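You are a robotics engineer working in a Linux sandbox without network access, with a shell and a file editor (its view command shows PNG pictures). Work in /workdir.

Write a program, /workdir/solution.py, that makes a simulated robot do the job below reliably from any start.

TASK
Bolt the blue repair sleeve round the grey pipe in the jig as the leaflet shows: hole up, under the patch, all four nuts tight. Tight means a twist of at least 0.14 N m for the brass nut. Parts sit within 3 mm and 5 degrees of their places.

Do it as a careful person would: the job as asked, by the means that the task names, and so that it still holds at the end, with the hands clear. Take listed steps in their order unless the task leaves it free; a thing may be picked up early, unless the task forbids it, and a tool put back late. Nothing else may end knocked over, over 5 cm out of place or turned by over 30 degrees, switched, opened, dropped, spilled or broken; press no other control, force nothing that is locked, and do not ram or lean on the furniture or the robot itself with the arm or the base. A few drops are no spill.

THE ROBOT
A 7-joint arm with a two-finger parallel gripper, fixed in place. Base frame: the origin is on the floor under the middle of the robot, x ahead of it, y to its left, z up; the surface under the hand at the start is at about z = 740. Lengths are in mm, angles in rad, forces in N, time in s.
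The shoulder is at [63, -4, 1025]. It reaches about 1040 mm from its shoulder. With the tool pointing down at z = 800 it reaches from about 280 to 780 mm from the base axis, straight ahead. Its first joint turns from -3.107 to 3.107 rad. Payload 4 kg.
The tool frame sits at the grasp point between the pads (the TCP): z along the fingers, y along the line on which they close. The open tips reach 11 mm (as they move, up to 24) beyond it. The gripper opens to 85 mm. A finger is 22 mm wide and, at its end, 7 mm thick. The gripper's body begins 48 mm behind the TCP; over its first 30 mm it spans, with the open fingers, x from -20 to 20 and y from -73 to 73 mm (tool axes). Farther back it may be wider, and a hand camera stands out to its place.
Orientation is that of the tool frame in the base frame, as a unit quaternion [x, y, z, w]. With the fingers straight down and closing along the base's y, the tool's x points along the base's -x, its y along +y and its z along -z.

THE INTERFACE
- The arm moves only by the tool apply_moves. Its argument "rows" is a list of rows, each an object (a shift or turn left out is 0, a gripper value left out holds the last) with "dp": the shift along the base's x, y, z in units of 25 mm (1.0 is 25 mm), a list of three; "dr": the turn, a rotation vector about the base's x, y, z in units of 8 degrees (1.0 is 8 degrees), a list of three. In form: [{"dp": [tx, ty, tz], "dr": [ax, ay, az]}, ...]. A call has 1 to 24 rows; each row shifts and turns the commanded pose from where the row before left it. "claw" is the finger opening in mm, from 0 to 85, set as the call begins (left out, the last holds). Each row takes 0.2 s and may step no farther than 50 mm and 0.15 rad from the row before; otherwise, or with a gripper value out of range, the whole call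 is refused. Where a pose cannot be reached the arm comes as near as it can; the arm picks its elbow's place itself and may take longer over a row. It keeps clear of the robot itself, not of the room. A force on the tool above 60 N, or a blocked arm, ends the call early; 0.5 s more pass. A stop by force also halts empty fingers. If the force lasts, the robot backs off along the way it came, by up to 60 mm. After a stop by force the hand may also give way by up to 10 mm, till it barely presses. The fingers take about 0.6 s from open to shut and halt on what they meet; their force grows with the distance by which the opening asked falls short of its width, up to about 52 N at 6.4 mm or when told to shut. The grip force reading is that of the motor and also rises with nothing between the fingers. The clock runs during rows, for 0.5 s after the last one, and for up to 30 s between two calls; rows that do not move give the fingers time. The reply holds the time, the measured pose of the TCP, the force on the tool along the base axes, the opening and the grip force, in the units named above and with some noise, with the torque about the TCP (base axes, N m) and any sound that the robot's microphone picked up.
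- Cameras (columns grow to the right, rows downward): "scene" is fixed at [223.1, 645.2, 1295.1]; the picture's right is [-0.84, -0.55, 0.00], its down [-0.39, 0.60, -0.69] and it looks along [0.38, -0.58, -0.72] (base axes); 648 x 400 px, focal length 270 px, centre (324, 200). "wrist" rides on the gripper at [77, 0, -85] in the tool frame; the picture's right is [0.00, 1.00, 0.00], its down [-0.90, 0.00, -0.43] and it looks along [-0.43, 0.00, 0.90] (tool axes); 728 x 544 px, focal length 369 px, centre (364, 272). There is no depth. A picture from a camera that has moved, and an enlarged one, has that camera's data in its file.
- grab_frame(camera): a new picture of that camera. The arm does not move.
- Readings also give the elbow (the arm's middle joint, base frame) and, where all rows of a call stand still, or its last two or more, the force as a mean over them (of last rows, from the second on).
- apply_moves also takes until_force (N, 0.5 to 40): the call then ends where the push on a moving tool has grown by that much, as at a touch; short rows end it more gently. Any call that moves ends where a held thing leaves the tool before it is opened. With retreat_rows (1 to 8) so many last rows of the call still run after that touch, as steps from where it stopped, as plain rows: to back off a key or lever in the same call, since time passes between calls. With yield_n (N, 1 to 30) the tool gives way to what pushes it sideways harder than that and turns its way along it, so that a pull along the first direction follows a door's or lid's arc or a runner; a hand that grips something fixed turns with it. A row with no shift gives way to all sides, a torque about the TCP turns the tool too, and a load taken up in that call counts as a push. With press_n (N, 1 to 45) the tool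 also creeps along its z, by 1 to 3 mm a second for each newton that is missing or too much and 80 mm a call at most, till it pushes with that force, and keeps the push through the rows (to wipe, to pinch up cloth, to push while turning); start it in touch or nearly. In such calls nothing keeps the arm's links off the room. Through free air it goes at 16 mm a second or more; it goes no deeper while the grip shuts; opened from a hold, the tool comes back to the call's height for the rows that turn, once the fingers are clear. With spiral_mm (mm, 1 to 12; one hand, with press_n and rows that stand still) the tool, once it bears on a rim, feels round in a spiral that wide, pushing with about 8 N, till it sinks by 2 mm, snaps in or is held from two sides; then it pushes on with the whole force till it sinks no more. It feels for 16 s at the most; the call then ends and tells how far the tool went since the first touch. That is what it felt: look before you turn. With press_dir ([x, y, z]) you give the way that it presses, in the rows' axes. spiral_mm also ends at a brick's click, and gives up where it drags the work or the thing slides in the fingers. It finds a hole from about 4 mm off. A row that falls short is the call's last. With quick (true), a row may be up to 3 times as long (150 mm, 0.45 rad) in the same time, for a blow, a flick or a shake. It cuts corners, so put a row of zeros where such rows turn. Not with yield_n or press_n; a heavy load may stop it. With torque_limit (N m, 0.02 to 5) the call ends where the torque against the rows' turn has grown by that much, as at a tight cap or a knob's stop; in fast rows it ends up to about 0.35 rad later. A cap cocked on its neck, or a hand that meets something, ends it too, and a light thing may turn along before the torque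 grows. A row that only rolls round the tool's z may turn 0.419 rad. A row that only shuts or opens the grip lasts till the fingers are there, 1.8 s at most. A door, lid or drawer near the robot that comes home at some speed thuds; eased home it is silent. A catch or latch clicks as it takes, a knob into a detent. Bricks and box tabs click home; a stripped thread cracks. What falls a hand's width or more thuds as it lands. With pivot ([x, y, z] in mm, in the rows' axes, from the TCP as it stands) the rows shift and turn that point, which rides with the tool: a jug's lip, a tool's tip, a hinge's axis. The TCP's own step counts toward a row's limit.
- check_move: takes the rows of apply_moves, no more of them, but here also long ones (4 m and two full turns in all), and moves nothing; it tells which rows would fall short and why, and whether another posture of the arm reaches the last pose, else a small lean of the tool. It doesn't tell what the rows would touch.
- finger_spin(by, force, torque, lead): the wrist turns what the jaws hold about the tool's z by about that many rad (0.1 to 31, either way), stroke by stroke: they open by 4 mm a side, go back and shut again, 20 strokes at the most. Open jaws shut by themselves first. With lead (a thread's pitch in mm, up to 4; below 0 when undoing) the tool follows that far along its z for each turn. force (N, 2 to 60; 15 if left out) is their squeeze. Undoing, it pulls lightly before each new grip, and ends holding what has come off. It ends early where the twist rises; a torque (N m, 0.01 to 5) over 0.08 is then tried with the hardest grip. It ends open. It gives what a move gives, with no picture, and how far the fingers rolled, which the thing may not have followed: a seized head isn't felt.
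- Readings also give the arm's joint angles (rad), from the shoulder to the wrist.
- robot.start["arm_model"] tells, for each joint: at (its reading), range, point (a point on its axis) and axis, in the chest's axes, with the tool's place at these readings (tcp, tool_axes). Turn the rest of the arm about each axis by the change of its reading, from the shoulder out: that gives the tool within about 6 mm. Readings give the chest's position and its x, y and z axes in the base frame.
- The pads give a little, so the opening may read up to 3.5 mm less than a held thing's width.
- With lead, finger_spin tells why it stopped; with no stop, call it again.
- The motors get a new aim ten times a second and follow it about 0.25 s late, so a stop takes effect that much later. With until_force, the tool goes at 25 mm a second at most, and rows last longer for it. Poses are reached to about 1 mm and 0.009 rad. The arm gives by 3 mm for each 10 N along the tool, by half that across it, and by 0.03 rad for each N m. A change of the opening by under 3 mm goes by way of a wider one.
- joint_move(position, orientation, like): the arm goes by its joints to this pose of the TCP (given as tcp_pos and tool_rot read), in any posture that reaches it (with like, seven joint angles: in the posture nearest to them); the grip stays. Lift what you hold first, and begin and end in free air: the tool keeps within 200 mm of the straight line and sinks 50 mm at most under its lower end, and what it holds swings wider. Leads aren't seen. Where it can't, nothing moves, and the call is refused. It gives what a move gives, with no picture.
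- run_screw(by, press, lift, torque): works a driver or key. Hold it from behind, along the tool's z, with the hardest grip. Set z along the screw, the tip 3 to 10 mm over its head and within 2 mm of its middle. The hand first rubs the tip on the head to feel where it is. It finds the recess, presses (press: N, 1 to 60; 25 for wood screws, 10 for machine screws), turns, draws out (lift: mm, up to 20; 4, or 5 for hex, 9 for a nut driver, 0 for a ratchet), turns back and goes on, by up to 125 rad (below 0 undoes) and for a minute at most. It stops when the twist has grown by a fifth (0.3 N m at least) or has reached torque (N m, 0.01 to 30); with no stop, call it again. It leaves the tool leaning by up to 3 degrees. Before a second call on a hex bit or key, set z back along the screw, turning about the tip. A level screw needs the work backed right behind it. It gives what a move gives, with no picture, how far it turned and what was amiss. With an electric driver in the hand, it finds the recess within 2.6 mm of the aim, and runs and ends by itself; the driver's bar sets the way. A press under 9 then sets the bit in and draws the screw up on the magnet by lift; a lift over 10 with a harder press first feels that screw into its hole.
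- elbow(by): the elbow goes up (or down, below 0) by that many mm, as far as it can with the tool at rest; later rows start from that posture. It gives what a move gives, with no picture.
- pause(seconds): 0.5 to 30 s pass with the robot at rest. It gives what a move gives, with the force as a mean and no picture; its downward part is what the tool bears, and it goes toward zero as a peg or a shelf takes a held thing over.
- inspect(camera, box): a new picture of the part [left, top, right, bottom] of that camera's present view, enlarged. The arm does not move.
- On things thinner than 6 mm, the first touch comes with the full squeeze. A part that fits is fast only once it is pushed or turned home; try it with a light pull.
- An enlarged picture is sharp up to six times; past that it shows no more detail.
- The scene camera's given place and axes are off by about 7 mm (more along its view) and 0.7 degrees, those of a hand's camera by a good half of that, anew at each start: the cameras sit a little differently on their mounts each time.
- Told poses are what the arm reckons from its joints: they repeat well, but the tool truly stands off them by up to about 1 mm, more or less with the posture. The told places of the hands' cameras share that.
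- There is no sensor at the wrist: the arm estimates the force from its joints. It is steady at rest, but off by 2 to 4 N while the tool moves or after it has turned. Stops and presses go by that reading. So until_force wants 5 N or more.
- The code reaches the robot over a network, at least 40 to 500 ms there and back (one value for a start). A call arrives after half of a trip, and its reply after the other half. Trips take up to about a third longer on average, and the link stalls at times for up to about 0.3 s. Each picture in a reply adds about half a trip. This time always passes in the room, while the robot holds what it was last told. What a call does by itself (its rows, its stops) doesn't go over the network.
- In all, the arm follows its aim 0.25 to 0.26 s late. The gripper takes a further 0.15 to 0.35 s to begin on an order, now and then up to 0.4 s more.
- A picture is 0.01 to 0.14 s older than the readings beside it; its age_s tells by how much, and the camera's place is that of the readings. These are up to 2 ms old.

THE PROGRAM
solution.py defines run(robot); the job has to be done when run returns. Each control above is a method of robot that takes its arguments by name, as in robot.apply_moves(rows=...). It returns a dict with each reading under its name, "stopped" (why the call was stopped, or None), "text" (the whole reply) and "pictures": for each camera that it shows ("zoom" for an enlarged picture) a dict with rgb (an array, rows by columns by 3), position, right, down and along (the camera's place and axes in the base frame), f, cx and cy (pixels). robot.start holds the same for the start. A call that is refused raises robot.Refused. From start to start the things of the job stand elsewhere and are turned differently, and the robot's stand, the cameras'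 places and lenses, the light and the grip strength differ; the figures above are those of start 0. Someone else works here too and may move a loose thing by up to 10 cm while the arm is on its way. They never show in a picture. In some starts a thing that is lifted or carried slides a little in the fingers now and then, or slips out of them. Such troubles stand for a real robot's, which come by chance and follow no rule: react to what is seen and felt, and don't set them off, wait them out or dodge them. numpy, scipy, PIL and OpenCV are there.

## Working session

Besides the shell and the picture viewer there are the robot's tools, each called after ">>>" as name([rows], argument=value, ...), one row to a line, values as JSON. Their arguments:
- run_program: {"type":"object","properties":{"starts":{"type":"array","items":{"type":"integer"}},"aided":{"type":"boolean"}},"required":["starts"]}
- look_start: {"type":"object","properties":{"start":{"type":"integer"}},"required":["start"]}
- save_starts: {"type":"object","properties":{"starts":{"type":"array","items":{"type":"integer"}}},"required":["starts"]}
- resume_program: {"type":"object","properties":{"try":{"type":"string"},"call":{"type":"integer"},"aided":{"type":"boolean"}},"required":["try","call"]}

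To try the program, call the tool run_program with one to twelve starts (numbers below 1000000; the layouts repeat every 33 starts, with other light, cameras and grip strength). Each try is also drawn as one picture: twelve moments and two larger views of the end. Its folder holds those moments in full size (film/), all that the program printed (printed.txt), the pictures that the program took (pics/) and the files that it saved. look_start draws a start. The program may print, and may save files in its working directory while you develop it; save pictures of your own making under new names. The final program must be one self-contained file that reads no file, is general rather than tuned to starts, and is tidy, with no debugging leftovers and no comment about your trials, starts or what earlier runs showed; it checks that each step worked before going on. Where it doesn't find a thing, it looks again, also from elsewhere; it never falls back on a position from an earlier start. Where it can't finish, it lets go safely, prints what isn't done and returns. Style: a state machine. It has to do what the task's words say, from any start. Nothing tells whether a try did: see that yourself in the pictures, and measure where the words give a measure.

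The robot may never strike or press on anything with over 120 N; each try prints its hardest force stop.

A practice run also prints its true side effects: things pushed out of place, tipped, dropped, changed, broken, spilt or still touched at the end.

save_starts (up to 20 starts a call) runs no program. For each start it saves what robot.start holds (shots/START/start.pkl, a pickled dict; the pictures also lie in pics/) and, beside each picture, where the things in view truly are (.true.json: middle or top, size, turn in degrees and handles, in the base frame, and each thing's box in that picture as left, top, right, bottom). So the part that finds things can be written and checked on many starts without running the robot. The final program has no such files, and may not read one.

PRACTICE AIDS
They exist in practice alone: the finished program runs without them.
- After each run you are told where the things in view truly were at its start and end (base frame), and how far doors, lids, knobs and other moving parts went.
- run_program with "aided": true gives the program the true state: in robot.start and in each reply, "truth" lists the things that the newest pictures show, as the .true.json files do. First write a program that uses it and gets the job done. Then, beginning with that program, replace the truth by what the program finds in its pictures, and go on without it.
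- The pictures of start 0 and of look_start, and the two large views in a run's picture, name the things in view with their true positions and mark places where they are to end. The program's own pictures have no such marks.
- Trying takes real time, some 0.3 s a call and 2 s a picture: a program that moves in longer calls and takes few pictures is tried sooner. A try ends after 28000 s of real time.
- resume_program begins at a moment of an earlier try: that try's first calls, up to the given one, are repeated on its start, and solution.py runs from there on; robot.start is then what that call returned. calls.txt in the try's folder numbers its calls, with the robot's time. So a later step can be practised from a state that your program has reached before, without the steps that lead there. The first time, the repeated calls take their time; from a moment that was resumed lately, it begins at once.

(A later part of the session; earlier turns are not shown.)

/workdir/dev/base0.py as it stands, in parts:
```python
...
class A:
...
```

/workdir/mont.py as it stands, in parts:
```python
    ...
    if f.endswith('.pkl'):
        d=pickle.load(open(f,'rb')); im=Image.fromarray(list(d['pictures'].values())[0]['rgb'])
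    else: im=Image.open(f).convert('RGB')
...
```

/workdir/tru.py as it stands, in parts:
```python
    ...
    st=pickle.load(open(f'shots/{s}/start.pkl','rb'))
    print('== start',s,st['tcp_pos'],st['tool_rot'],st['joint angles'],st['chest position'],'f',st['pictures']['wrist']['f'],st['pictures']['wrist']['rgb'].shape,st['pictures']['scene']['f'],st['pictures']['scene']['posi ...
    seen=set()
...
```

```bash
cd /workdir; mkdir -p src; cat > src/a_geometry.py <<'E'
import cv2
import numpy as np
from scipy import ndimage
from scipy.spatial.transform import Rotation

DEG = np.pi / 180
X, Y, Z = np.eye(3)


# ---------------------------------------------------------------- poses

def unit(v):
    v = np.asarray(v, float)
    return v / (np.linalg.norm(v, axis=-1, keepdims=True) + 1e-12)


def wrap(angle, period=2 * np.pi):
    return (angle + period / 2) % period - period / 2


def pose(rotation=np.eye(3), place=(0, 0, 0)):
    T = np.eye(4)
    T[:3, :3], T[:3, 3] = rotation, place
    return T


def shift(x=0.0, y=0.0, z=0.0):
    return pose(place=(x, y, z))


def turn(vector):
    return pose(cv2.Rodrigues(np.array(vector, float))[0])


def flat(x, y, z, yaw):
    return shift(x, y, z) @ turn(yaw * Z)


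def nudge(six):
    """The pose of a small shift (first three numbers) and turn (last three)."""
    return shift(*six[:3]) @ turn(six[3:6])


def inverse(T):
    return pose(T[:3, :3].T, -T[:3, :3].T @ T[:3, 3])


def apply(T, points):
    return np.asarray(points, float) @ T[:3, :3].T + T[:3, 3]


def turn_between(A, B):
    """The rotation vector, in base axes, that turns pose A into pose B."""
    return Rotation.from_matrix(B[:3, :3] @ A[:3, :3].T).as_rotvec()


def about(point, vector):
    """A turn by the rotation vector about a line through the point."""
    return shift(*point) @ turn(vector) @ shift(*-np.asarray(point))


def yaw_of(T):
    return np.arctan2(T[1, 0], T[0, 0])


def angle_between(a, b):
    return np.arccos(np.clip(unit(a) @ unit(b), -1, 1))


def swing(a, b):
    """The shortest rotation vector that takes direction a to direction b."""
    return unit(np.cross(a, b)) * angle_between(a, b)


def distance(A, B):
    return np.linalg.norm(A[:3, 3] - B[:3, 3])


# ---------------------------------------------------------------- shapes

class Shape:
    """A rigid thing: edges to seek in pictures, and convex solids that hide and obstruct."""

    def __init__(self, spacing=2.5):
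        self.spacing = spacing
        self.edges = np.zeros((0, 7))
        self.rods = []
        self.solids = []
        self.corners = []

    def _add(self, points, tangents, weight):
        if weight:
            tangents = np.broadcast_to(tangents, points.shape)
            self.edges = np.vstack([self.edges, np.c_[points, tangents, np.full(len(points), weight)]])

    def _steps(self, length, least):
        count = max(least, int(length / self.spacing))
        return (np.arange(count)[:, None] + 0.5) / count

    def line(self, a, b, weight=1.0):
        a, b = np.array(a, float), np.array(b, float)
        self._add(a + self._steps(np.linalg.norm(b - a), 1) * (b - a), unit(b - a), weight)

    def arc(self, centre, axis, radius, start=0.0, end=2 * np.pi, weight=1.0):
        u, v = np.eye(3)[(axis + 1) % 3], np.eye(3)[(axis + 2) % 3]
        a = start + self._steps(radius * (end - start), 16) * (end - start)
        self._add(centre + radius * (np.cos(a) * u + np.sin(a) * v), np.cos(a) * v - np.sin(a) * u, weight)

    def prism(self, outline, axis, low, high, weight=1.0):
        """A convex outline, given in the two axes that follow `axis`, drawn out along it."""
        rings = [np.roll(np.c_[np.full(len(outline), h), outline], axis, axis=1).astype(float) for h in (low, high)]
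        corners = np.vstack(rings)
        along = np.eye(3)[axis]
        normals = np.vstack([unit(np.cross(np.roll(rings[0], -1, 0) - rings[0], along)), along, along])
        anchors = np.vstack([rings[0], rings[0][0], rings[1][0]])
        normals *= np.sign(np.sum(normals * (anchors - corners.mean(0)), 1))[:, None]
        self.solids.append((normals, np.sum(normals * anchors, 1)))
        self.corners.append(corners)
        for i in range(len(outline) if weight else 0):
            self.line(rings[0][i], rings[1][i], weight)
            for ring in rings:
                self.line(ring[i - 1], ring[i], weight)

    def box(self, xs, ys, zs, weight=1.0):
        self.prism([(xs[0], ys[0]), (xs[1], ys[0]), (xs[1], ys[1]), (xs[0], ys[1])], 2, *zs, weight)

    def rod(self, centre, axis, low, high, radius, weight=1.0):
        """A round bar; its outline depends on where it is seen from."""
        a = np.arange(12) * np.pi / 6
        self.prism(np.add(centre, radius * np.c_[np.cos(a), np.sin(a)]), axis, low, high, 0)
        self.outline(centre, axis, low, high, radius, weight)

    def outline(self, centre, axis, low, high, radius, weight=1.0, above=-np.inf):
        heights = low + self._steps(high - low, 2) * (high - low)
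        spine = np.roll(np.c_[heights, np.tile(centre, (len(heights), 1))], axis, axis=1)
        if weight:
            self.rods.append((spine, np.eye(3)[axis], radius, weight, above))

    def vault(self, height, inner, outer, half_length, start, end):
        """The solids of a curved wall round a line along x."""
        cuts = np.linspace(start, end, 7)
        for a, b in zip(cuts, cuts[1:]):
            rim = [(inner + 0.5, a), (outer, a), (outer, b), (inner + 0.5, b)]
            self.prism([(r * np.cos(t), height + r * np.sin(t)) for r, t in rim], 0, -half_length, half_length, 0)

    def seen_from(self, eye):
        """Rows of point, tangent and weight: all edges, and the outlines that an eye sees."""
        rows = [self.edges]
        for spine, along, radius, weight, above in self.rods:
            out = eye - spine[0]
            out = out - along * (out @ along)
            cosine = min(radius / np.linalg.norm(out), 1.0)
            for side in (-1, 1):
                offset = radius * (cosine * unit(out) + side * np.sqrt(1 - cosine ** 2) * np.cross(along, unit(out)))
                if spine[0, 2] + offset[2] > above:
                    rows.append(np.c_[spine + offset, np.tile([*along, weight], (len(spine), 1))])
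        return np.vstack(rows)

    def hides(self, eye, points, margin=-0.3):
        """Which of the points lie behind or inside the shape grown by the margin."""
        hidden = np.zeros(len(points), bool)
        rays = points - eye
        for normals, offsets in self.solids:
            rate = rays @ normals.T + 1e-9
            t = (offsets + margin - normals @ eye) / rate
            enter = np.where(rate < 0, t, 0).max(1, initial=0)
            hidden |= enter < np.where(rate > 0, t, 1).min(1, initial=1)
        return hidden

    def gap(self, points):
        """How far each point is outside the shape, at the least; below zero inside it."""
        return np.min([(points @ normals.T - offsets).max(1) for normals, offsets in self.solids], axis=0)
E
cat > dev/geo.py <<'E'
import sys,pickle
sys.path.insert(0,'/workdir/src')
from a_geometry import *
from scipy.optimize import least_squares
np.set_printoptions(precision=2,suppress=True,linewidth=160)
a=np.arcsin(.4301)
MOUNT=pose(np.array([[0,-np.cos(a),-np.sin(a)],[1,0,0],[0,-np.sin(a),np.cos(a)]]),(76.9,0,-84.7))
class V:
    def __init__(s,f):
        d=pickle.load(open(f,'rb')); p=list(d['pictures'].values())[0]; s.name=f.split('/')[-1][:-4]
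        s.rgb=p['rgb']; s.f=p['f']; s.c=np.array([p['cx'],p['cy']])-0.5
        s.told=pose(np.c_[p['right'],p['down'],p['along']],p['position']); s.hand=s.told@inverse(MOUNT)
        s.img=cv2.GaussianBlur(np.log(s.rgb.astype(np.float32)+40),(0,0),0.7); s.cam=s.told
    def proj(s,P): return P[:,:2]/P[:,2:]*s.f+s.c
def peaks(v,u,n,L):
    s=np.arange(-L-1,L+2); t=np.c_[-n[:,1],n[:,0]]
    pr=0
    for k in(-1.5,0,1.5):
        q=(u[:,None]+n[:,None]*s[None,:,None]+k*t[:,None]).astype(np.float32)
        pr=pr+cv2.remap(v.img,q[...,0],q[...,1],cv2.INTER_CUBIC,borderMode=cv2.BORDER_REPLICATE)/3
    pr=np.exp(pr)
    g=np.linalg.norm(pr[:,2:]-pr[:,:-2],axis=2)/2
    a,b,c=g[:,:-2],g[:,1:-1],g[:,2:]
    ok=(b>a)&(b>=c)&(b>3)
    pos=s[2:-2]+0.5*(a-c)/(a-2*b+c-1e-9)
    sc=np.where(ok,np.sqrt(np.minimum(b,40))*np.exp(-0.5*(pos/(L*0.5))**2),0)
    k=sc.argmax(1); i=np.arange(len(u))
    return pos[i,k],sc[i,k]>0
FING=Shape()
for sg in(-1,1):
    FING.box((-13,13),(sg*40,sg*60),(-30,13),0);FING.box((-22,22),(sg*30,sg*75),(-80,-18),0)
FING.box((-30,30),(-40,40),(-100,-45),0)
def draw(v,items,out=None,sc=1):
    im=cv2.resize(v.rgb,None,fx=sc,fy=sc,interpolation=cv2.INTER_CUBIC)
    for sh,T in items:
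        C=inverse(v.cam)@T; eye=inverse(C)[:3,3]; E=sh.seen_from(eye); E=E[~sh.hides(eye,E[:,:3])]
        for p in v.proj(apply(C,E[:,:3])):
            if abs(p).max()<3000: cv2.circle(im,tuple(np.round(((p+.5)*sc-.5)*16).astype(int).tolist()),14,(255,0,0),-1,cv2.LINE_AA,4)
    return im
def sheet(ims,cols,out):
    ims=list(ims)
    while len(ims)%cols: ims.append(ims[0]*0)
    cv2.imwrite(out,np.vstack([np.hstack(ims[i:i+cols]) for i in range(0,len(ims),cols)])[...,::-1])
class Fixed(Shape):
    counts=None
    def _steps(s,length,least):
        if not hasattr(s,'k'): s.k=0
        if s.k>=len(Fixed.counts): Fixed.counts.append(max(least,int(length/s.spacing)))
        c=Fixed.counts[s.k]; s.k+=1
        return (np.arange(c)[:,None]+.5)/c
def measure(build,dims,T0,views,mount,freemount=False,sched=(5,3,2,1.2,.8,.6,.6),persig=0.3,fixed=(),inhand=False,zsig=.01):
    names=[k for k in dims if k not in fixed]; nd=len(names)
    groups=sorted({v.name.rstrip('z') for v in views})
    x=np.zeros(nd+4+6+3*len(groups)); x[:nd]=[dims[k] for k in names]; x[nd+4:nd+10]=mount; x0=x.copy()
    sig=np.r_[[3]*nd,[10,10,zsig,.1] if not inhand else [1e-4]*4,([4,4,4,.01,.01,.01] if freemount else [1e-5]*6),[persig]*3*len(groups)]
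    Fixed.counts=[]
    def state(x):
        sh=build(**{**dims,**dict(zip(names,x[:nd]))}); T=T0@flat(*x[nd:nd+4])
        cams=[]
        for v in views:
            g=groups.index(v.name.rstrip('z')); cams.append(shift(*x[nd+10+3*g:nd+13+3*g])@(MOUNT if inhand else v.told)@nudge(x[nd+4:nd+10]))
        return sh,T,cams
    for r in sched:
        sh,T,cams=state(x); obs=[]
        for v,cam in zip(views,cams):
            C=inverse(cam)@T; eye=inverse(C)[:3,3]; E=sh.seen_from(eye); P=apply(C,E[:,:3]); u=v.proj(P)
            t=v.proj(apply(C,E[:,:3]+E[:,3:6]*.1))-u; n=unit(np.c_[-t[:,1],t[:,0]])
            ok=~sh.hides(eye,E[:,:3])&(P[:,2]>20)&(u>5).all(1)&(u<[722,538]).all(1)
            if not inhand: ok&=~FING.hides(MOUNT[:3,3],apply(MOUNT,P))
            idx=np.flatnonzero(ok)
            if len(idx)==0: obs.append(None); continue
            ppm=v.f/np.median(P[idx,2]); L=max(3,int(r*ppm))
            d,good=peaks(v,u[idx],n[idx],L); idx=idx[good]; d=d[good]
            obs.append((eye,idx,u[idx]+n[idx]*d[:,None],n[idx],E[idx,6]/max(L*.15,0.35)))
        def res(x):
            sh,T,cams=state(x); out=[]
            for v,cam,o in zip(views,cams,obs):
                if o is None: continue
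                eye,idx,q,n,w=o
                out.append(np.sum((v.proj(apply(inverse(cam)@T,sh.seen_from(eye)[idx,:3]))-q)*n,1)*w)
            return np.concatenate(out)
        r0=res(x); J=np.array([(res(x+np.eye(len(x))[i]*1e-4)-r0)/1e-4 for i in range(len(x))]).T
        dx=np.zeros(len(x))
        for it in range(8):
            e=r0+J@dx; w=0.1/(1+e**2)
            dx=-np.linalg.solve((J.T*w)@J+np.diag(sig**-2.),(J.T*w)@r0+(x-x0)/sig**2)
        x=x+dx
    sh,T,cams=state(x)
    print('n',len(e),'med',np.median(abs(e)).round(2),{k:round(float(a),2) for k,a in zip(names,x)})
    print('pose',T[:3,3],yaw_of(T)/DEG,'mount',x[nd+4:nd+7],x[nd+7:nd+10]/DEG)
    print(dict(zip(groups,x[nd+10:].reshape(-1,3).round(2).tolist())))
    for v,c in zip(views,cams): v.cam=c
    return sh,T,x[nd+4:nd+10]
E
cat > dev/m_jig.py <<'E'
from geo import *
def jig(L,W,H,sx,sy,sz,sr,e0,e1,ew,eh,v0,v1,vw,vh,vt,vb,px,py,rw,rh,rc,rd,lx,ly):
    s=Fixed()
    s.box((-L,L),(-W,W),(0,H),.3)
    for a in(-1,1):
        s.box((a*e0,a*e1),(-ew,ew),(H,eh),.3)
        s.prism([(a*py,H),(a*(py+rw),H),(a*(py+rw),rh),(a*(py+rc),rh),(a*py,rh-rd)],0,-lx,lx)
        s.prism([(H,a*px),(H,a*(px+rw)),(rh,a*(px+rw)),(rh,a*(px+rc)),(rh-rd,a*px)],1,-ly,ly)
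        for b in(-1,1):
            s.arc(np.array([a*sx,b*sy,sz]),2,sr)
            s.prism([(0,H),(b*vw,H),(b*vw,vh),(b*vt,vh),(0,vb)],0,a*v0,a*v1,.5)
    return s
d=dict(L=115,W=50,H=10,sx=98,sy=38,sz=10.5,sr=4,e0=102,e1=112,ew=22,eh=40,v0=75,v1=89,vw=22,vh=32,vt=15,vb=15,px=30.5,py=22.5,rw=5,rh=17,rc=2,rd=2,lx=28,ly=21)
R='/workdir/runs/004_start1/'
vs=[V(R+f'jig{i}{z}.pkl') for i in range(10) for z in('','z')]+[V(R+'up1z.pkl')]
if __name__=='__main__':
    sh,T,m=measure(jig,d,flat(556,230,740,90*DEG),vs,np.zeros(6),True,sched=(7,5,4,3,2,1.2,.8,.6,.6),zsig=2)
    print(m.tolist())
    sheet([draw(vs[i],[(sh,T)]) for i in(0,1,6,19,18,20)],2,'/workdir/pics/a.png')
E
cd dev; time python3 m_jig.py
```

```text
n 14295 med 0.24 {'L': 117.02, 'W': 49.47, 'H': 10.78, 'sx': 99.77, 'sy': 37.87, 'sz': 11.8, 'sr': 3.45, 'e0': 102.46, 'e1': 113.36, 'ew': 21.61, 'eh': 42.99, 'v0': 79.71, 'v1': 95.78, 'vw': 22.01, 'vh': 28.56, 'vt': 14.89, 'vb': 13.53, 'px': 32.46, 'py': 24.49, 'rw': 4.08, 'rh': 17.86, 'rc': -0.01, 'rd': 0.0, 'lx': 29.46, 'ly': 21.5}
pose [555.04 229.09 739.1 ] 90.04263223891621 mount [ 0.42  0.89 -4.15] [-0.52 -0.41  0.28]
{'jig0': [-0.03, -0.07, -0.04], 'jig1': [0.12, 0.24, 0.2], 'jig2': [0.0, 0.01, -0.11], 'jig3': [-0.05, -0.1, -0.06], 'jig4': [-0.1, -0.14, 0.07], 'jig5': [0.03, -0.03, 0.15], 'jig6': [-0.21, 0.1, 0.08], 'jig7': [0.2, -0.05, -0.03], 'jig8': [-0.05, 0.0, 0.13], 'jig9': [-0.09, -0.1, -0.23], 'up1': [0.17, 0.13, -0.14]}
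[0.4206656585507719, 0.8854245697831977, -4.1460697093190575, -0.00908532892623458, -0.007184669914755162, 0.004928849348433188]
real	0m7.401s
user	0m8.239s
sys	0m0.278s
```

View /workdir/pics/a.png

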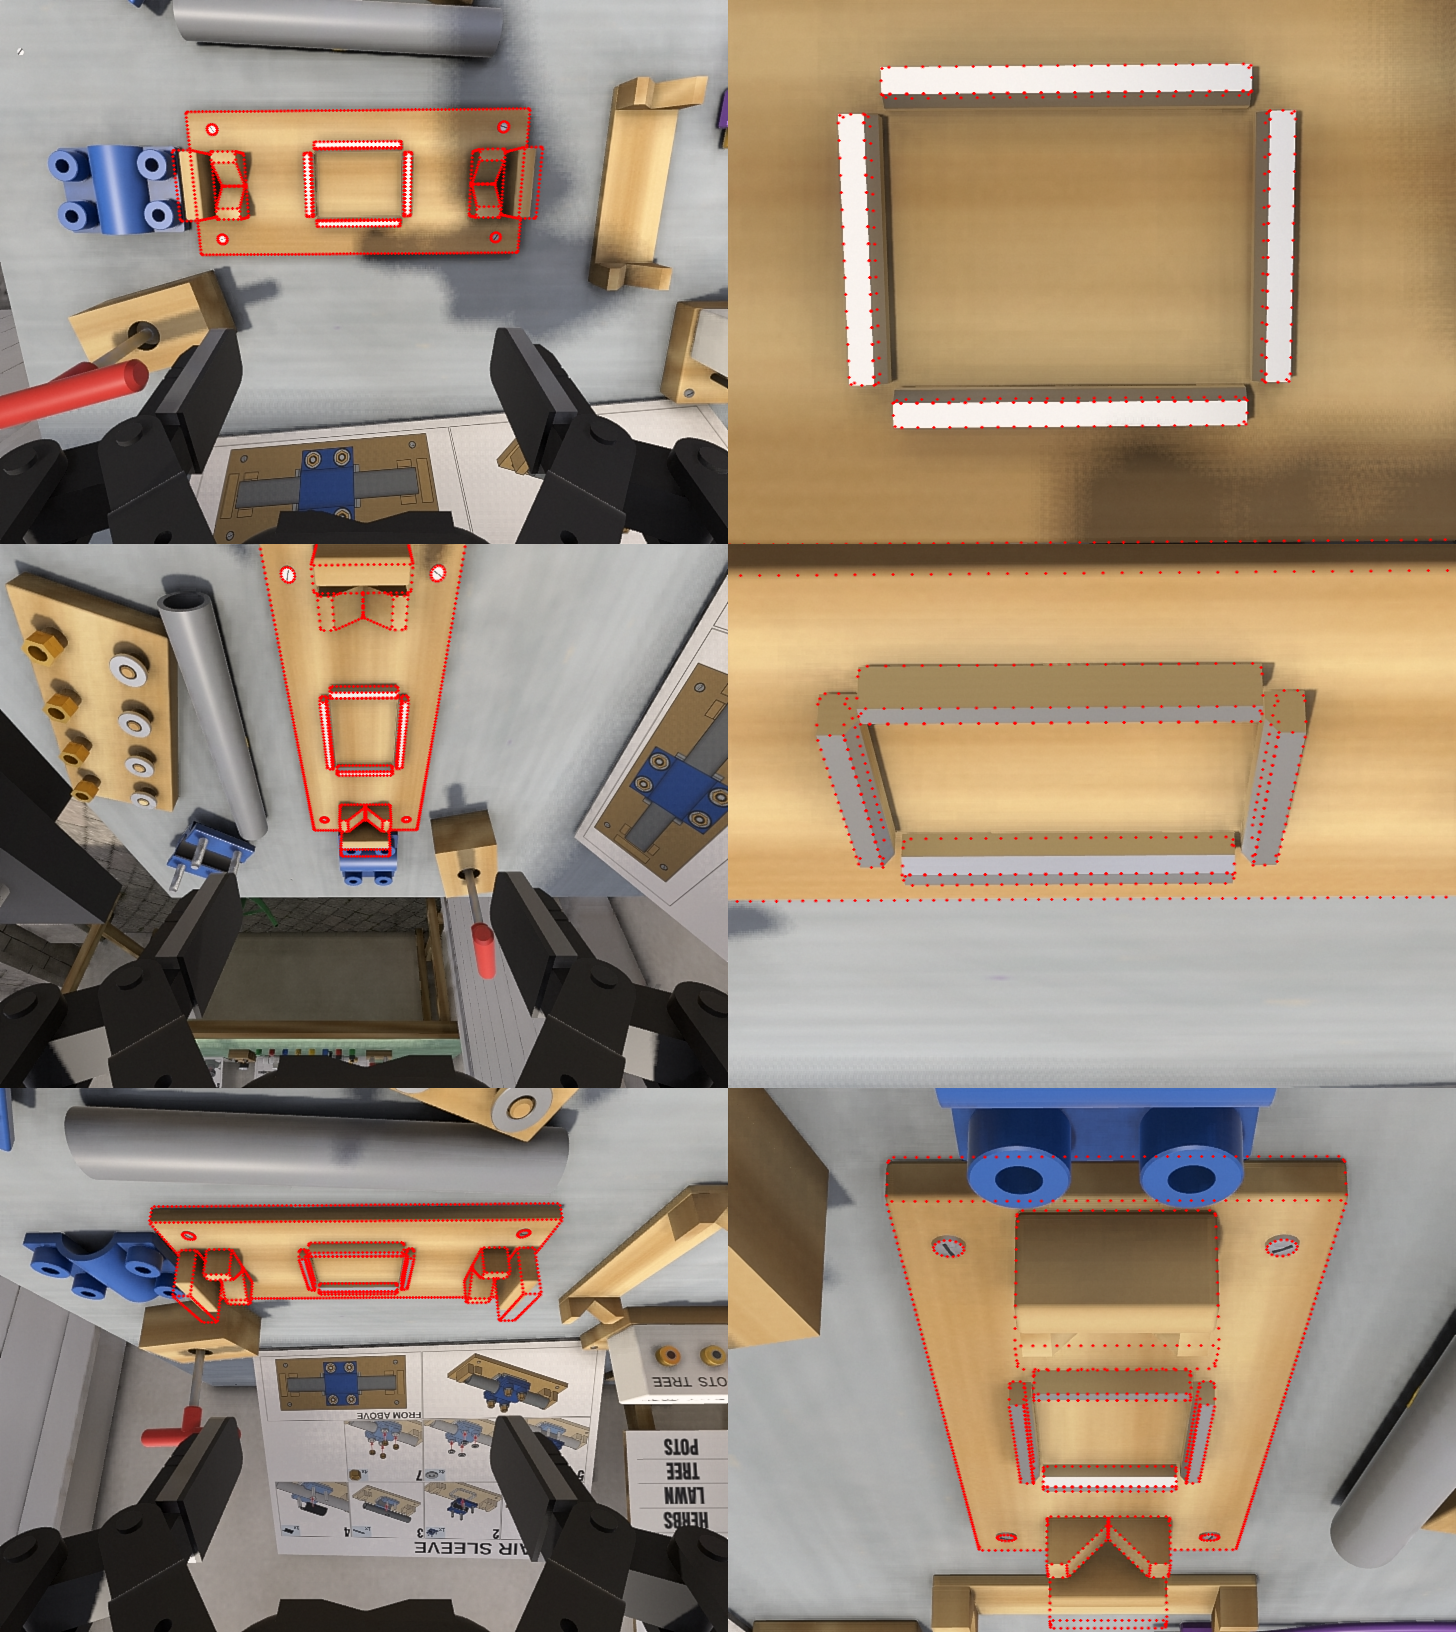

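```bash
cd /workdir/dev; cat > m_all.py <<'E'
from m_jig import *
d=dict(L=117.5,W=49.7,H=10,sx=100,sy=38,sz=11,sr=3.5,e0=102,e1=112,ew=22,eh=36,v0=80,v1=96,vw=22,vh=27.8,vt=15,vb=12.8,px=30.5,py=22.5,rw=6,rh=17,rc=2,rd=3,lx=29.5,ly=21.5)
m=np.array([0.42,0.885,-4.146,-0.00908,-0.00718,0.00493])
sh,T,m=measure(jig,d,flat(555,229.1,739.9,90*DEG),vs,m,True,sched=(1.5,1.2,.8,.6,.6,.5),zsig=2,fixed=('rh',))
print(m.tolist()); z=T[2,3]
ims=[draw(vs[20],[(sh,T)])]
def low(L,W,f0,f1,fw,sx,sy,top,sr,tr,ch,ax,ri,ro):
    s=Fixed(1.5)
    s.box((-L,L),(-fw,fw),(0,4),.3); s.vault(ax,ri,21,L,np.pi+.1,2*np.pi-.1)
    for a in(-1,1):
        s.box((-L,L),(a*ro,a*W),(f0,f1),.5); s.box((-L,L),(a*17,a*fw),(0,f0),0)
        s.line((-L,a*ri,f1),(L,a*ri,f1))
        for r in(ri,ro): s.arc(np.array([a*L,0,ax]),0,r,np.pi+.1,2*np.pi-.1)
        for b in(-1,1):
            s.rod((a*sx,b*sy),2,f1,top-ch,sr); s.arc(np.array([a*sx,b*sy,top]),2,tr)
    return s
vl=[V(R+f'low{i}z.pkl') for i in range(6)]
sh,T,_=measure(low,dict(L=30,W=41.5,f0=14.5,f1=20.5,fw=22,sx=18,sy=30.5,top=52,sr=4,tr=2.8,ch=2,ax=22,ri=13.5,ro=16.5),flat(396,80,z,-40*DEG),vl,m,sched=(3,2,1.2,.8,.6,.5),fixed=('ch',))
ims+=[draw(vl[i],[(sh,T)]) for i in(0,3)]
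def up(L,W,f1,sx,sy,top,br,hr,ax,ri,ro):
    s=Fixed(1.5)
    s.vault(ax,ri,ro,L,.1,np.pi-.1); s.outline((0,ax),0,-L,L,ro,above=6)
    for a in(-1,1):
        s.box((-L,L),(a*np.sqrt(ro**2-(f1-ax)**2),a*W),(0,f1),.5)
        s.arc(np.array([a*L,0,ax]),0,ri,.1,np.pi-.1); s.arc(np.array([a*L,0,ax]),0,ro,.4,np.pi-.4)
        for b in(-1,1):
            s.rod((a*sx,b*sy),2,f1,top,br); s.arc(np.array([a*sx,b*sy,top]),2,hr); s.arc(np.array([a*sx,b*sy,top]),2,br,weight=.5)
    return s
vu=[V(R+f'{n}.pkl') for n in('up0z','up1z','up2z','up3z','up1','up2','up3','jig9')]+[V('/workdir/runs/002_start1/upperz.pkl')]
sh,T,_=measure(up,dict(L=30,W=41.5,f1=6,sx=18,sy=30.5,top=17,br=10.5,hr=5,ax=-1,ri=16.5,ro=21.5),flat(558,60,z,0),vu,m,sched=(3,2,1.2,.8,.6,.5))
ims+=[draw(vu[i],[(sh,T)]) for i in(1,3,8)]
sheet(ims,2,'/workdir/pics/a.png')
def brd(L,W,H,p,q,wt,wb,wr,wi,nt,nf,ni,pr):
    s=Fixed(1.5)
    s.box((-L,L),(-W,W),(0,H),.3)
    for k in(-1.5,-.5,.5,1.5):
        s.rod((k*p,q),2,H,wb,pr); s.rod((k*p,-q),2,H,wb,pr,0); s.rod((k*p,q),2,wb,wt,wr,0)
        s.arc(np.array([k*p,q,wt]),2,wr);s.arc(np.array([k*p,q,wb]),2,wr);s.arc(np.array([k*p,q,wt]),2,wi)
        a=np.arange(6)*np.pi/3+np.pi/6
        s.prism(np.c_[k*p+nf/.866*np.cos(a),-q+nf/.866*np.sin(a)],2,wb,nt); s.arc(np.array([k*p,-q,nt]),2,ni)
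    return s
vb=[V(R+f'{n}.pkl') for n in('brd0z','brd1z','brd0','brd1','low3z','jig3','jig6')]+[V('/workdir/runs/002_start1/boardz.pkl')]
sh,T,_=measure(brd,dict(L=82,W=38,H=10,p=40,q=20,wt=29,wb=26,wr=9.5,wi=4.5,nt=36,nf=6.5,ni=4.1,pr=5.5),flat(381,240,z,-112*DEG),vb,m,sched=(3,2,1.2,.8,.6,.5))
ims=[draw(vb[i],[(sh,T)]) for i in(1,4,7)]
def pat(L,ax,ri,ro):
    s=Fixed(1.5); a0=np.arcsin(-ax/ro)
    s.vault(ax,ri,ro,L,a0,np.pi-a0); s.outline((0,ax),0,-L,L,ro,above=0.5)
    for a in(-1,1):
        s.line((-L,a*ro*np.cos(a0),0),(L,a*ro*np.cos(a0),0))
        for r in(ri,ro): s.arc(np.array([a*L,0,ax]),0,r,a0,np.pi-a0)
    return s
vp=[V(R+f'{n}.pkl') for n in('brd0','claw85','jig6','jig4','jig5')]+[V('/workdir/runs/002_start1/'+n+'.pkl') for n in('board','patchz')]
sh,T,_=measure(pat,dict(L=28,ax=-1.2,ri=13.5,ro=16.5),flat(371,385,z,-68*DEG),vp,m,sched=(3,2,1.2,.8,.6,.5))
ims+=[draw(vp[i],[(sh,T)]) for i in(6,)]
def rest(L,W,H,v0,vw,vh,vt,vb):
    s=Fixed()
    s.box((-L,L),(-W,W),(0,H),.5)
    for a in(-1,1):
        for b in(-1,1): s.prism([(0,0),(b*vw,0),(b*vw,vh),(b*vt,vh),(0,vb)],0,a*v0,a*L,.5)
    return s
vr=[V(R+f'{n}.pkl') for n in('brd0','claw85','jig6','jig0','jig5','jig8','jig9','up1z')]+[V('/workdir/runs/002_start1/'+n+'.pkl') for n in('rest','restz','jig')]
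sh,T,_=measure(rest,dict(L=70,W=18,H=6,v0=56,vw=22,vh=24,vt=15,vb=9),flat(560,430,z,0),vr,m,sched=(4,3,2,1.2,.8,.6,.5))
ims+=[draw(vr[i],[(sh,T)]) for i in(8,6)]
sheet(ims,2,'/workdir/pics/b.png')
E
time python3 m_all.py
```

```text
n 15480 med 0.23 {'L': 117.39, 'W': 49.58, 'H': 9.92, 'sx': 99.96, 'sy': 37.94, 'sz': 10.94, 'sr': 3.45, 'e0': 102.63, 'e1': 113.58, 'ew': 21.76, 'eh': 33.48, 'v0': 79.88, 'v1': 95.96, 'vw': 22.06, 'vh': 27.7, 'vt': 14.93, 'vb': 12.66, 'px': 30.53, 'py': 22.54, 'rw': 6.09, 'rc': 1.99, 'rd': 2.54, 'lx': 29.51, 'ly': 21.52}
pose [555.04 229.09 739.99] 90.00940170319706 mount [ 0.46  1.01 -4.69] [-0.52 -0.43  0.31]
{'jig0': [-0.03, -0.06, -0.07], 'jig1': [0.12, 0.25, 0.18], 'jig2': [-0.0, 0.02, -0.11], 'jig3': [-0.06, -0.12, -0.07], 'jig4': [-0.09, -0.12, 0.06], 'jig5': [0.04, -0.03, 0.11], 'jig6': [-0.21, 0.11, 0.09], 'jig7': [0.22, -0.03, -0.03], 'jig8': [-0.07, 0.01, 0.18], 'jig9': [-0.07, -0.1, -0.21], 'up1': [0.16, 0.06, -0.13]}
[0.46240378526348913, 1.013360904261936, -4.689823474515296, -0.009081120927263034, -0.007430758137732687, 0.005402708363489807]
n 3129 med 0.3 {'L': 29.58, 'W': 41.03, 'f0': 14.46, 'f1': 22.06, 'fw': 22.05, 'sx': 16.99, 'sy': 30.48, 'top': 52.52, 'sr': 3.96, 'tr': 2.99, 'ax': 22.37, 'ri': 13.43, 'ro': 16.45}
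pose [395.79  79.15 739.99] -40.259624347382946 mount [ 0.46  1.01 -4.69] [-0.52 -0.43  0.31]
{'low0': [0.03, -0.03, 0.0], 'low1': [-0.18, 0.02, 0.05], 'low2': [-0.04, 0.19, 0.03], 'low3': [0.18, 0.15, -0.06], 'low4': [0.02, -0.24, -0.41], 'low5': [-0.02, -0.09, -0.13]}
n 4502 med 0.28 {'L': 29.96, 'W': 41.46, 'f1': 8.12, 'sx': 16.99, 'sy': 30.47, 'top': 20.05, 'br': 9.73, 'hr': 4.69, 'ax': 0.11, 'ri': 16.53, 'ro': 20.97}
pose [557.78  58.84 739.99] 0.193393788960264 mount [ 0.46  1.01 -4.69] [-0.52 -0.43  0.31]
{'jig9': [-0.06, -0.13, 0.04], 'up0': [-0.02, -0.02, -0.05], 'up1': [0.16, 0.07, -0.05], 'up2': [-0.04, 0.07, -0.07], 'up3': [-0.02, 0.01, -0.01], 'upper': [-0.02, 0.0, 0.22]}
n 6164 med 0.39 {'L': 81.86, 'W': 38.32, 'H': 11.98, 'p': 40.01, 'q': 20.01, 'wt': 28.56, 'wb': 25.57, 'wr': 9.25, 'wi': 4.57, 'nt': 35.62, 'nf': 6.53, 'ni': 4.25, 'pr': 5.71}
pose [380.78 238.84 739.99] -111.6822205889662 mount [ 0.46  1.01 -4.69] [-0.52 -0.43  0.31]
{'board': [-0.07, -0.12, -0.1], 'brd0': [-0.22, 0.07, -0.06], 'brd1': [-0.14, 0.2, -0.27], 'jig3': [0.16, 0.01, -0.07], 'jig6': [-0.05, -0.17, 0.12], 'low3': [0.31, 0.02, -0.45]}
n 1110 med 0.22 {'L': 28.03, 'ax': -1.85, 'ri': 16.4, 'ro': 16.44}
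pose [370.96 383.63 739.99] -68.05486157969077 mount [ 0.46  1.01 -4.69] [-0.52 -0.43  0.31]
{'board': [-0.04, -0.13, -0.14], 'brd0': [-0.08, 0.01, 0.09], 'claw85': [0.09, -0.0, -0.0], 'jig4': [0.06, -0.13, -0.12], 'jig5': [0.07, 0.03, -0.02], 'jig6': [-0.01, -0.02, -0.01], 'patch': [-0.09, 0.24, -0.1]}
n 2794 med 0.35 {'L': 70.04, 'W': 19.23, 'H': 7.39, 'v0': 53.98, 'vw': 22.08, 'vh': 23.65, 'vt': 14.97, 'vb': 8.23}
pose [560.1  429.13 739.99] -0.04482487614226782 mount [ 0.46  1.01 -4.69] [-0.52 -0.43  0.31]
{'brd0': [-0.05, -0.0, -0.05], 'claw85': [-0.02, -0.07, -0.07], 'jig': [0.0, -0.12, -0.06], 'jig0': [0.03, -0.2, -0.12], 'jig5': [0.13, -0.1, -0.04], 'jig6': [-0.02, 0.09, 0.13], 'jig8': [-0.19, -0.02, -0.12], 'jig9': [-0.14, 0.05, -0.17], 'rest': [0.1, 0.26, -0.1], 'up1': [0.15, 0.11, 0.41]}
real	0m12.712s
user	0m16.336s
sys	0m0.425s
```

View /workdir/pics/a.png

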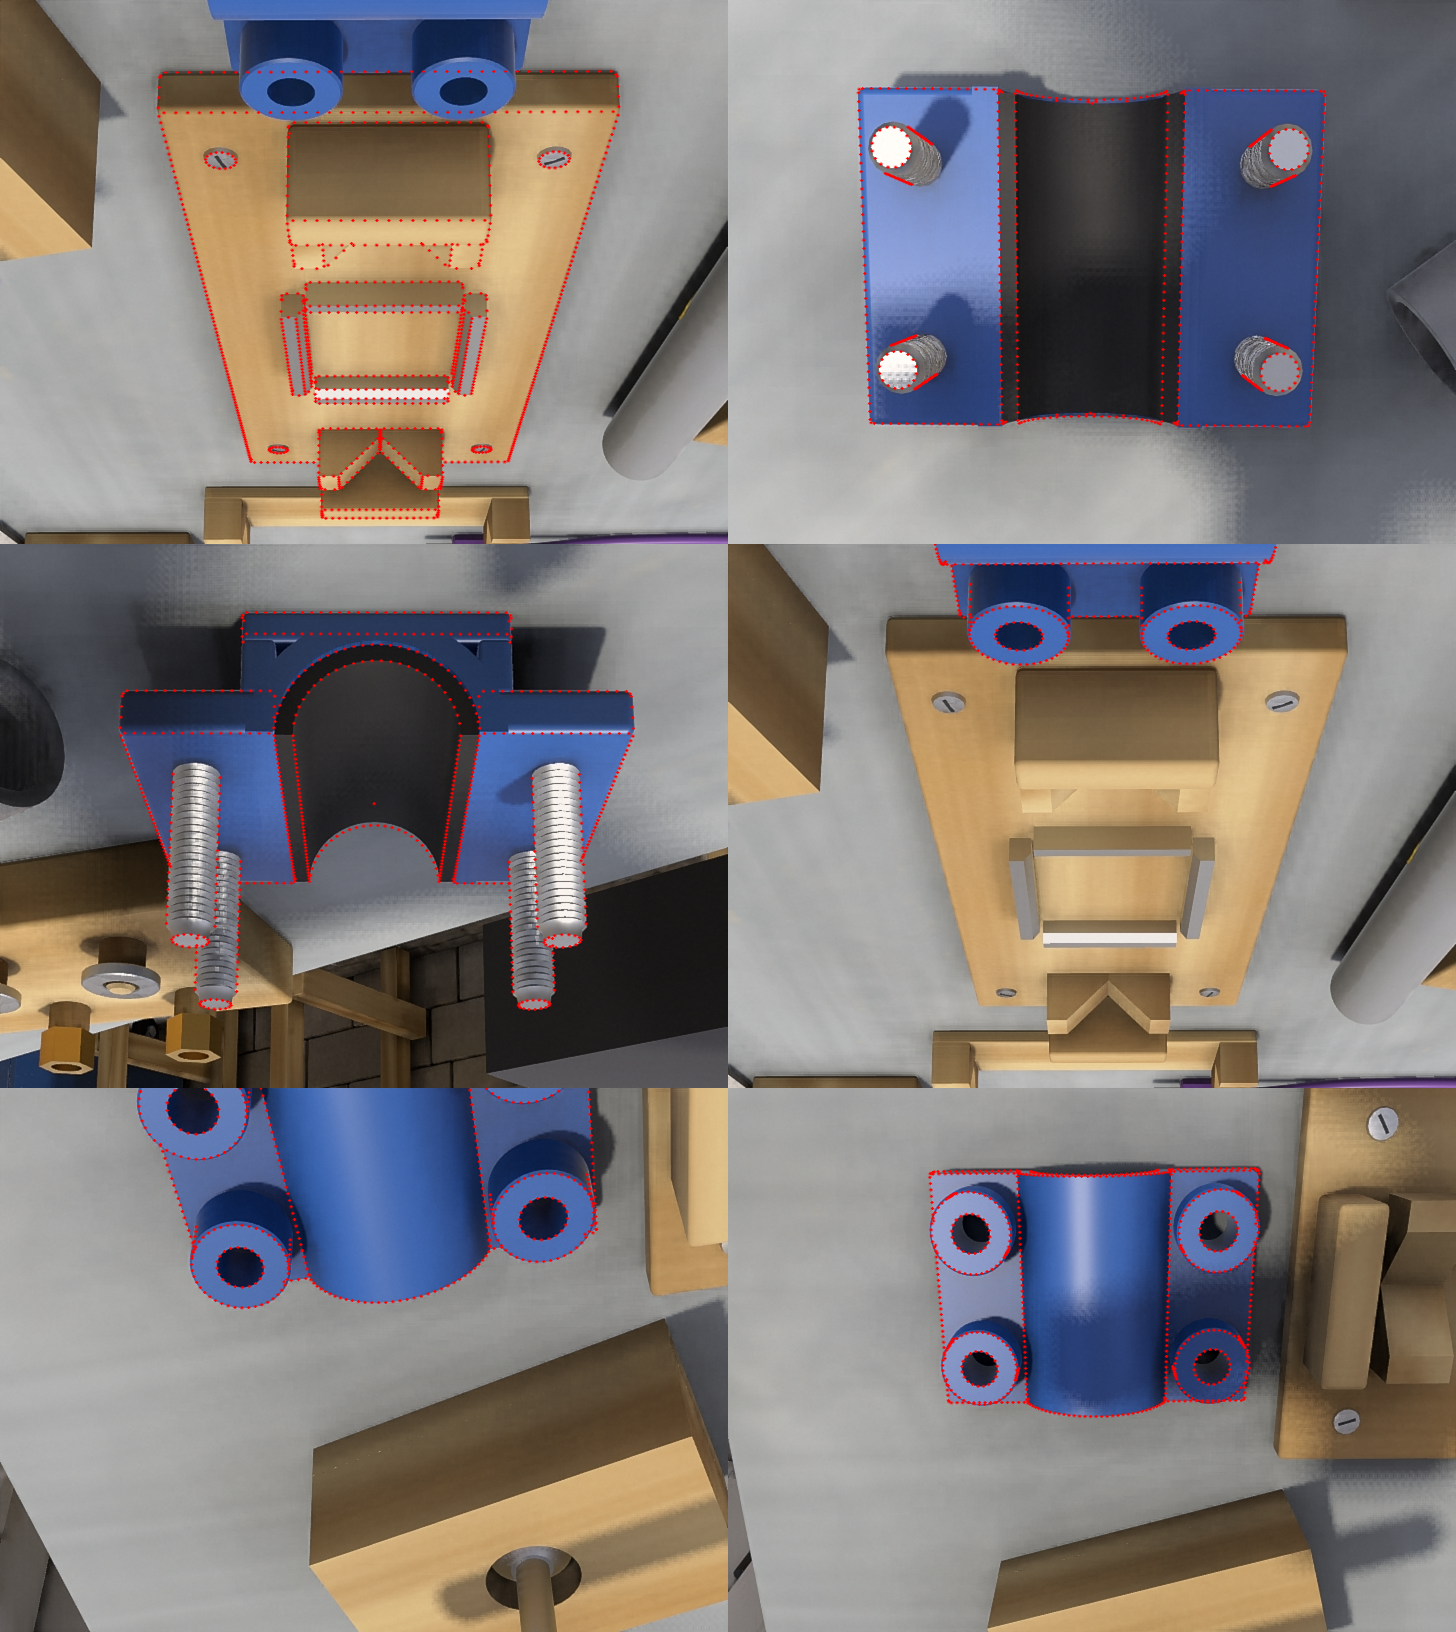

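View /workdir/pics/b.png

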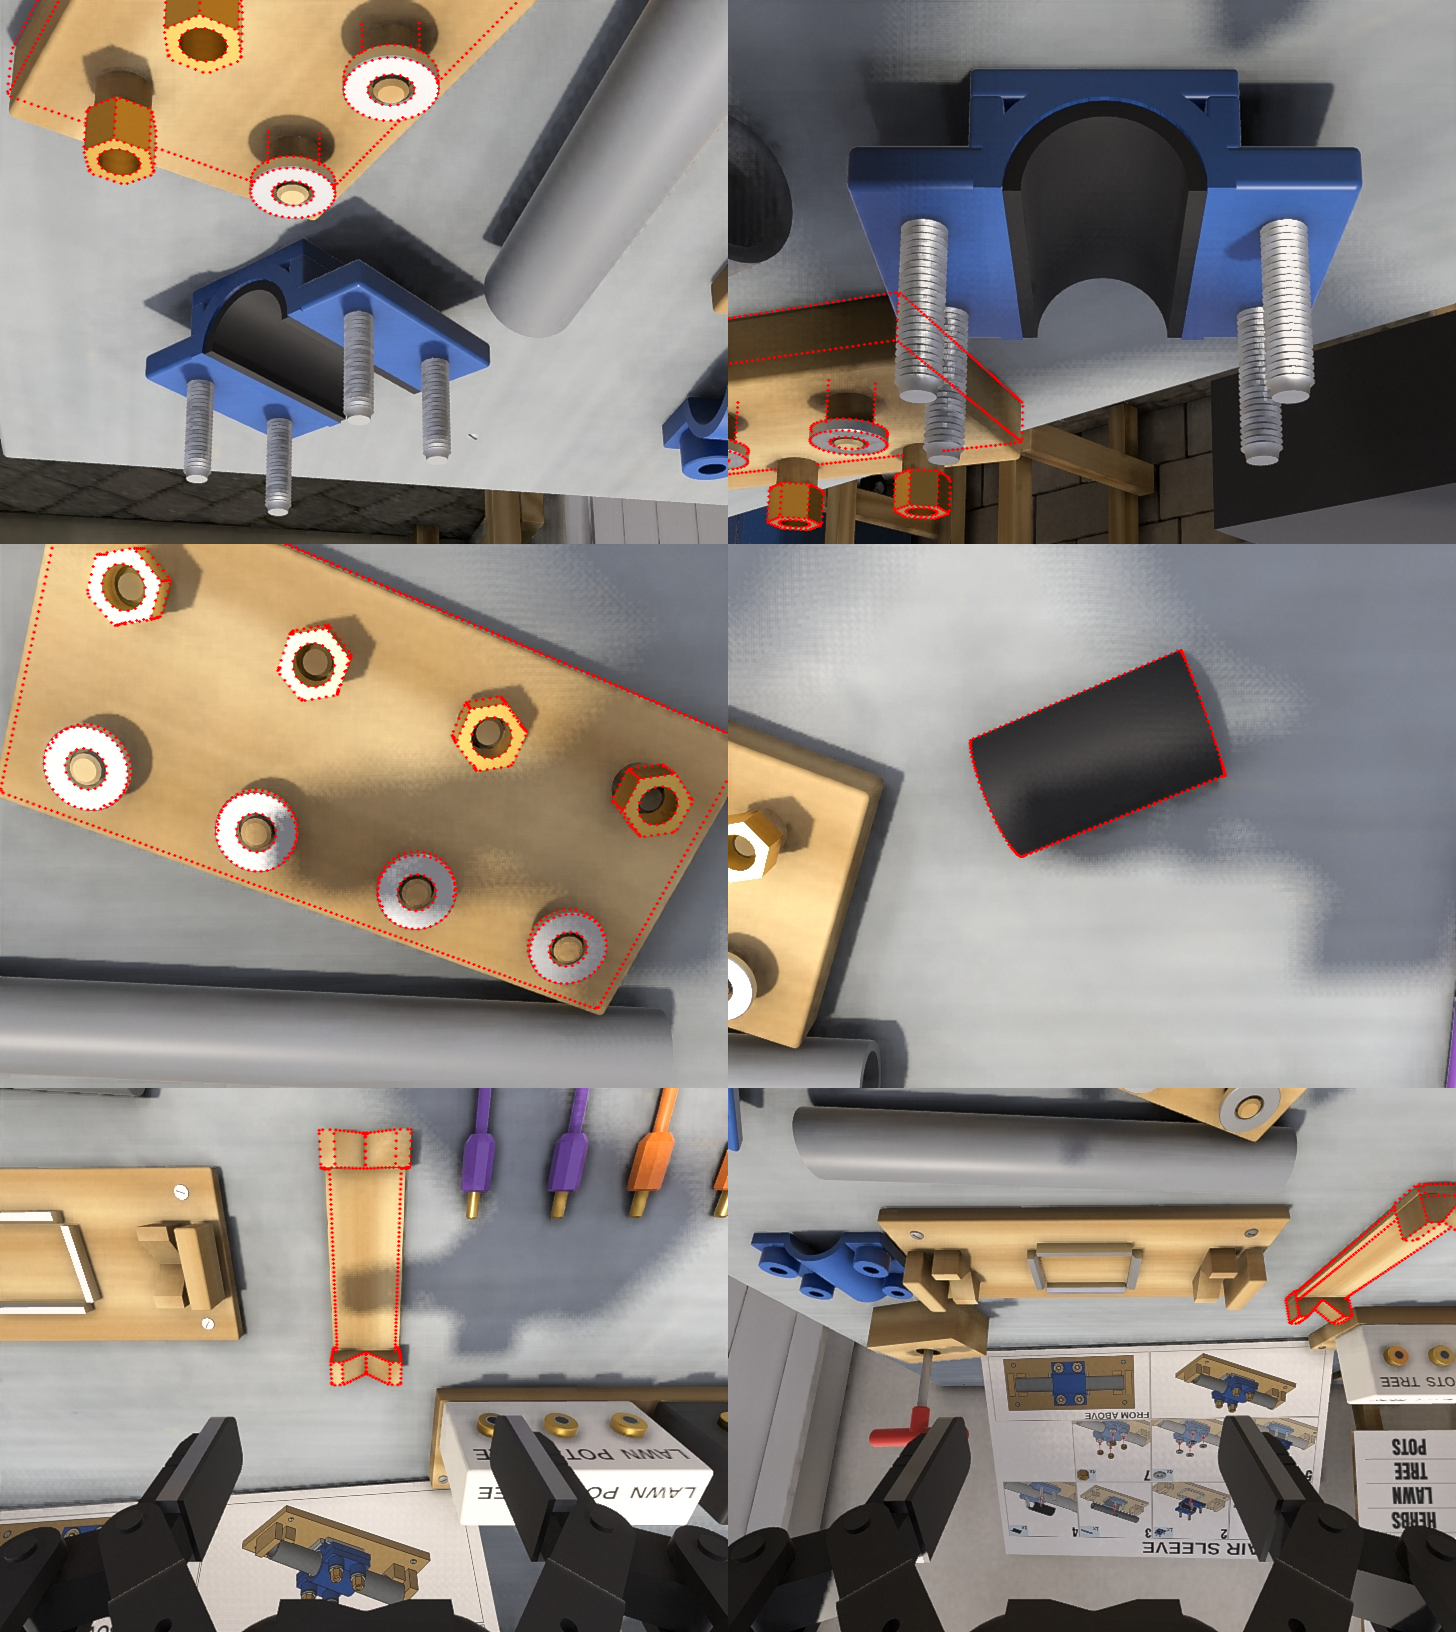

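```bash
cd /workdir/dev; cat > m_fin.py <<'E'
from geo import *
R='/workdir/runs/004_start1/'
m=np.array([0.4624, 1.0134, -4.69, -0.009081, -0.007431, 0.005403])
ims=[]
for w,wr in((85,85.2),(70,70),(60,60.4),(45,45.2),(33,33.2),(19,19.2),(13,13.2)):
    def fin(y0,hw,th,zt,ln,xf,xb):
        s=Fixed(1.)
        for a in(-1,1):
            i,o=y0+a*hw,y0+a*(hw+th)
            s.line((xf,i,zt-5),(xf,i,zt-ln+2));s.line((xf,o,zt-3),(xf,o,zt-ln+2));s.line((xb,i,zt-5),(xb,i,zt-ln+2))
            s.line((xf-1,i+a,zt-1),(xf-1,o-a,zt-1)); s.line((xf,i+2*a,zt-ln),(xf,o,zt-ln))
        return s
    v=V(R+f'claw{w}z.pkl')
    zt=10.7+np.sqrt(57.49**2-(wr/2-5.6)**2)-44
    print(wr,zt)
    sh,T,_=measure(fin,dict(y0=0,hw=wr/2,th=7.5,zt=zt,ln=37.5,xf=11,xb=-11),np.eye(4),[v],m,sched=(1.5,1,.5,.3),persig=1e-4,inhand=True,fixed=('xf',) if w>40 else('xf','xb'))
    v.rgb=(255*(v.rgb/255)**.6).astype(np.uint8)
    if w in(85,19): ims.append(draw(v,[(sh,T)],sc=2)[:760])
sheet(ims,1,'/workdir/pics/a.png')
E
python3 m_fin.py | grep -v "^pose\|claw"
```

```text
85.2 10.701137485296897
n 130 med 0.13 {'y0': 0.01, 'hw': 42.66, 'th': 6.6, 'zt': 10.09, 'ln': 37.5, 'xb': -10.96}
70 16.103847016199055
n 199 med 0.08 {'y0': 0.0, 'hw': 35.1, 'th': 6.61, 'zt': 15.41, 'ln': 36.45, 'xb': -10.94}
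60.4 18.66094783585072
n 203 med 0.09 {'y0': 0.0, 'hw': 30.11, 'th': 6.6, 'zt': 18.0, 'ln': 36.4, 'xb': -10.94}
45.2 21.61903222016936
n 203 med 0.07 {'y0': 0.01, 'hw': 22.62, 'th': 6.6, 'zt': 20.98, 'ln': 36.5, 'xb': -10.93}
33.2 23.127830899300037
n 203 med 0.09 {'y0': 0.01, 'hw': 16.64, 'th': 6.59, 'zt': 22.47, 'ln': 36.5}
19.2 24.050676543524744
n 202 med 0.08 {'y0': 0.01, 'hw': 9.64, 'th': 6.59, 'zt': 23.35, 'ln': 36.43}
13.2 24.181302177316752
n 202 med 0.09 {'y0': 0.01, 'hw': 6.64, 'th': 6.59, 'zt': 23.54, 'ln': 36.49}
```

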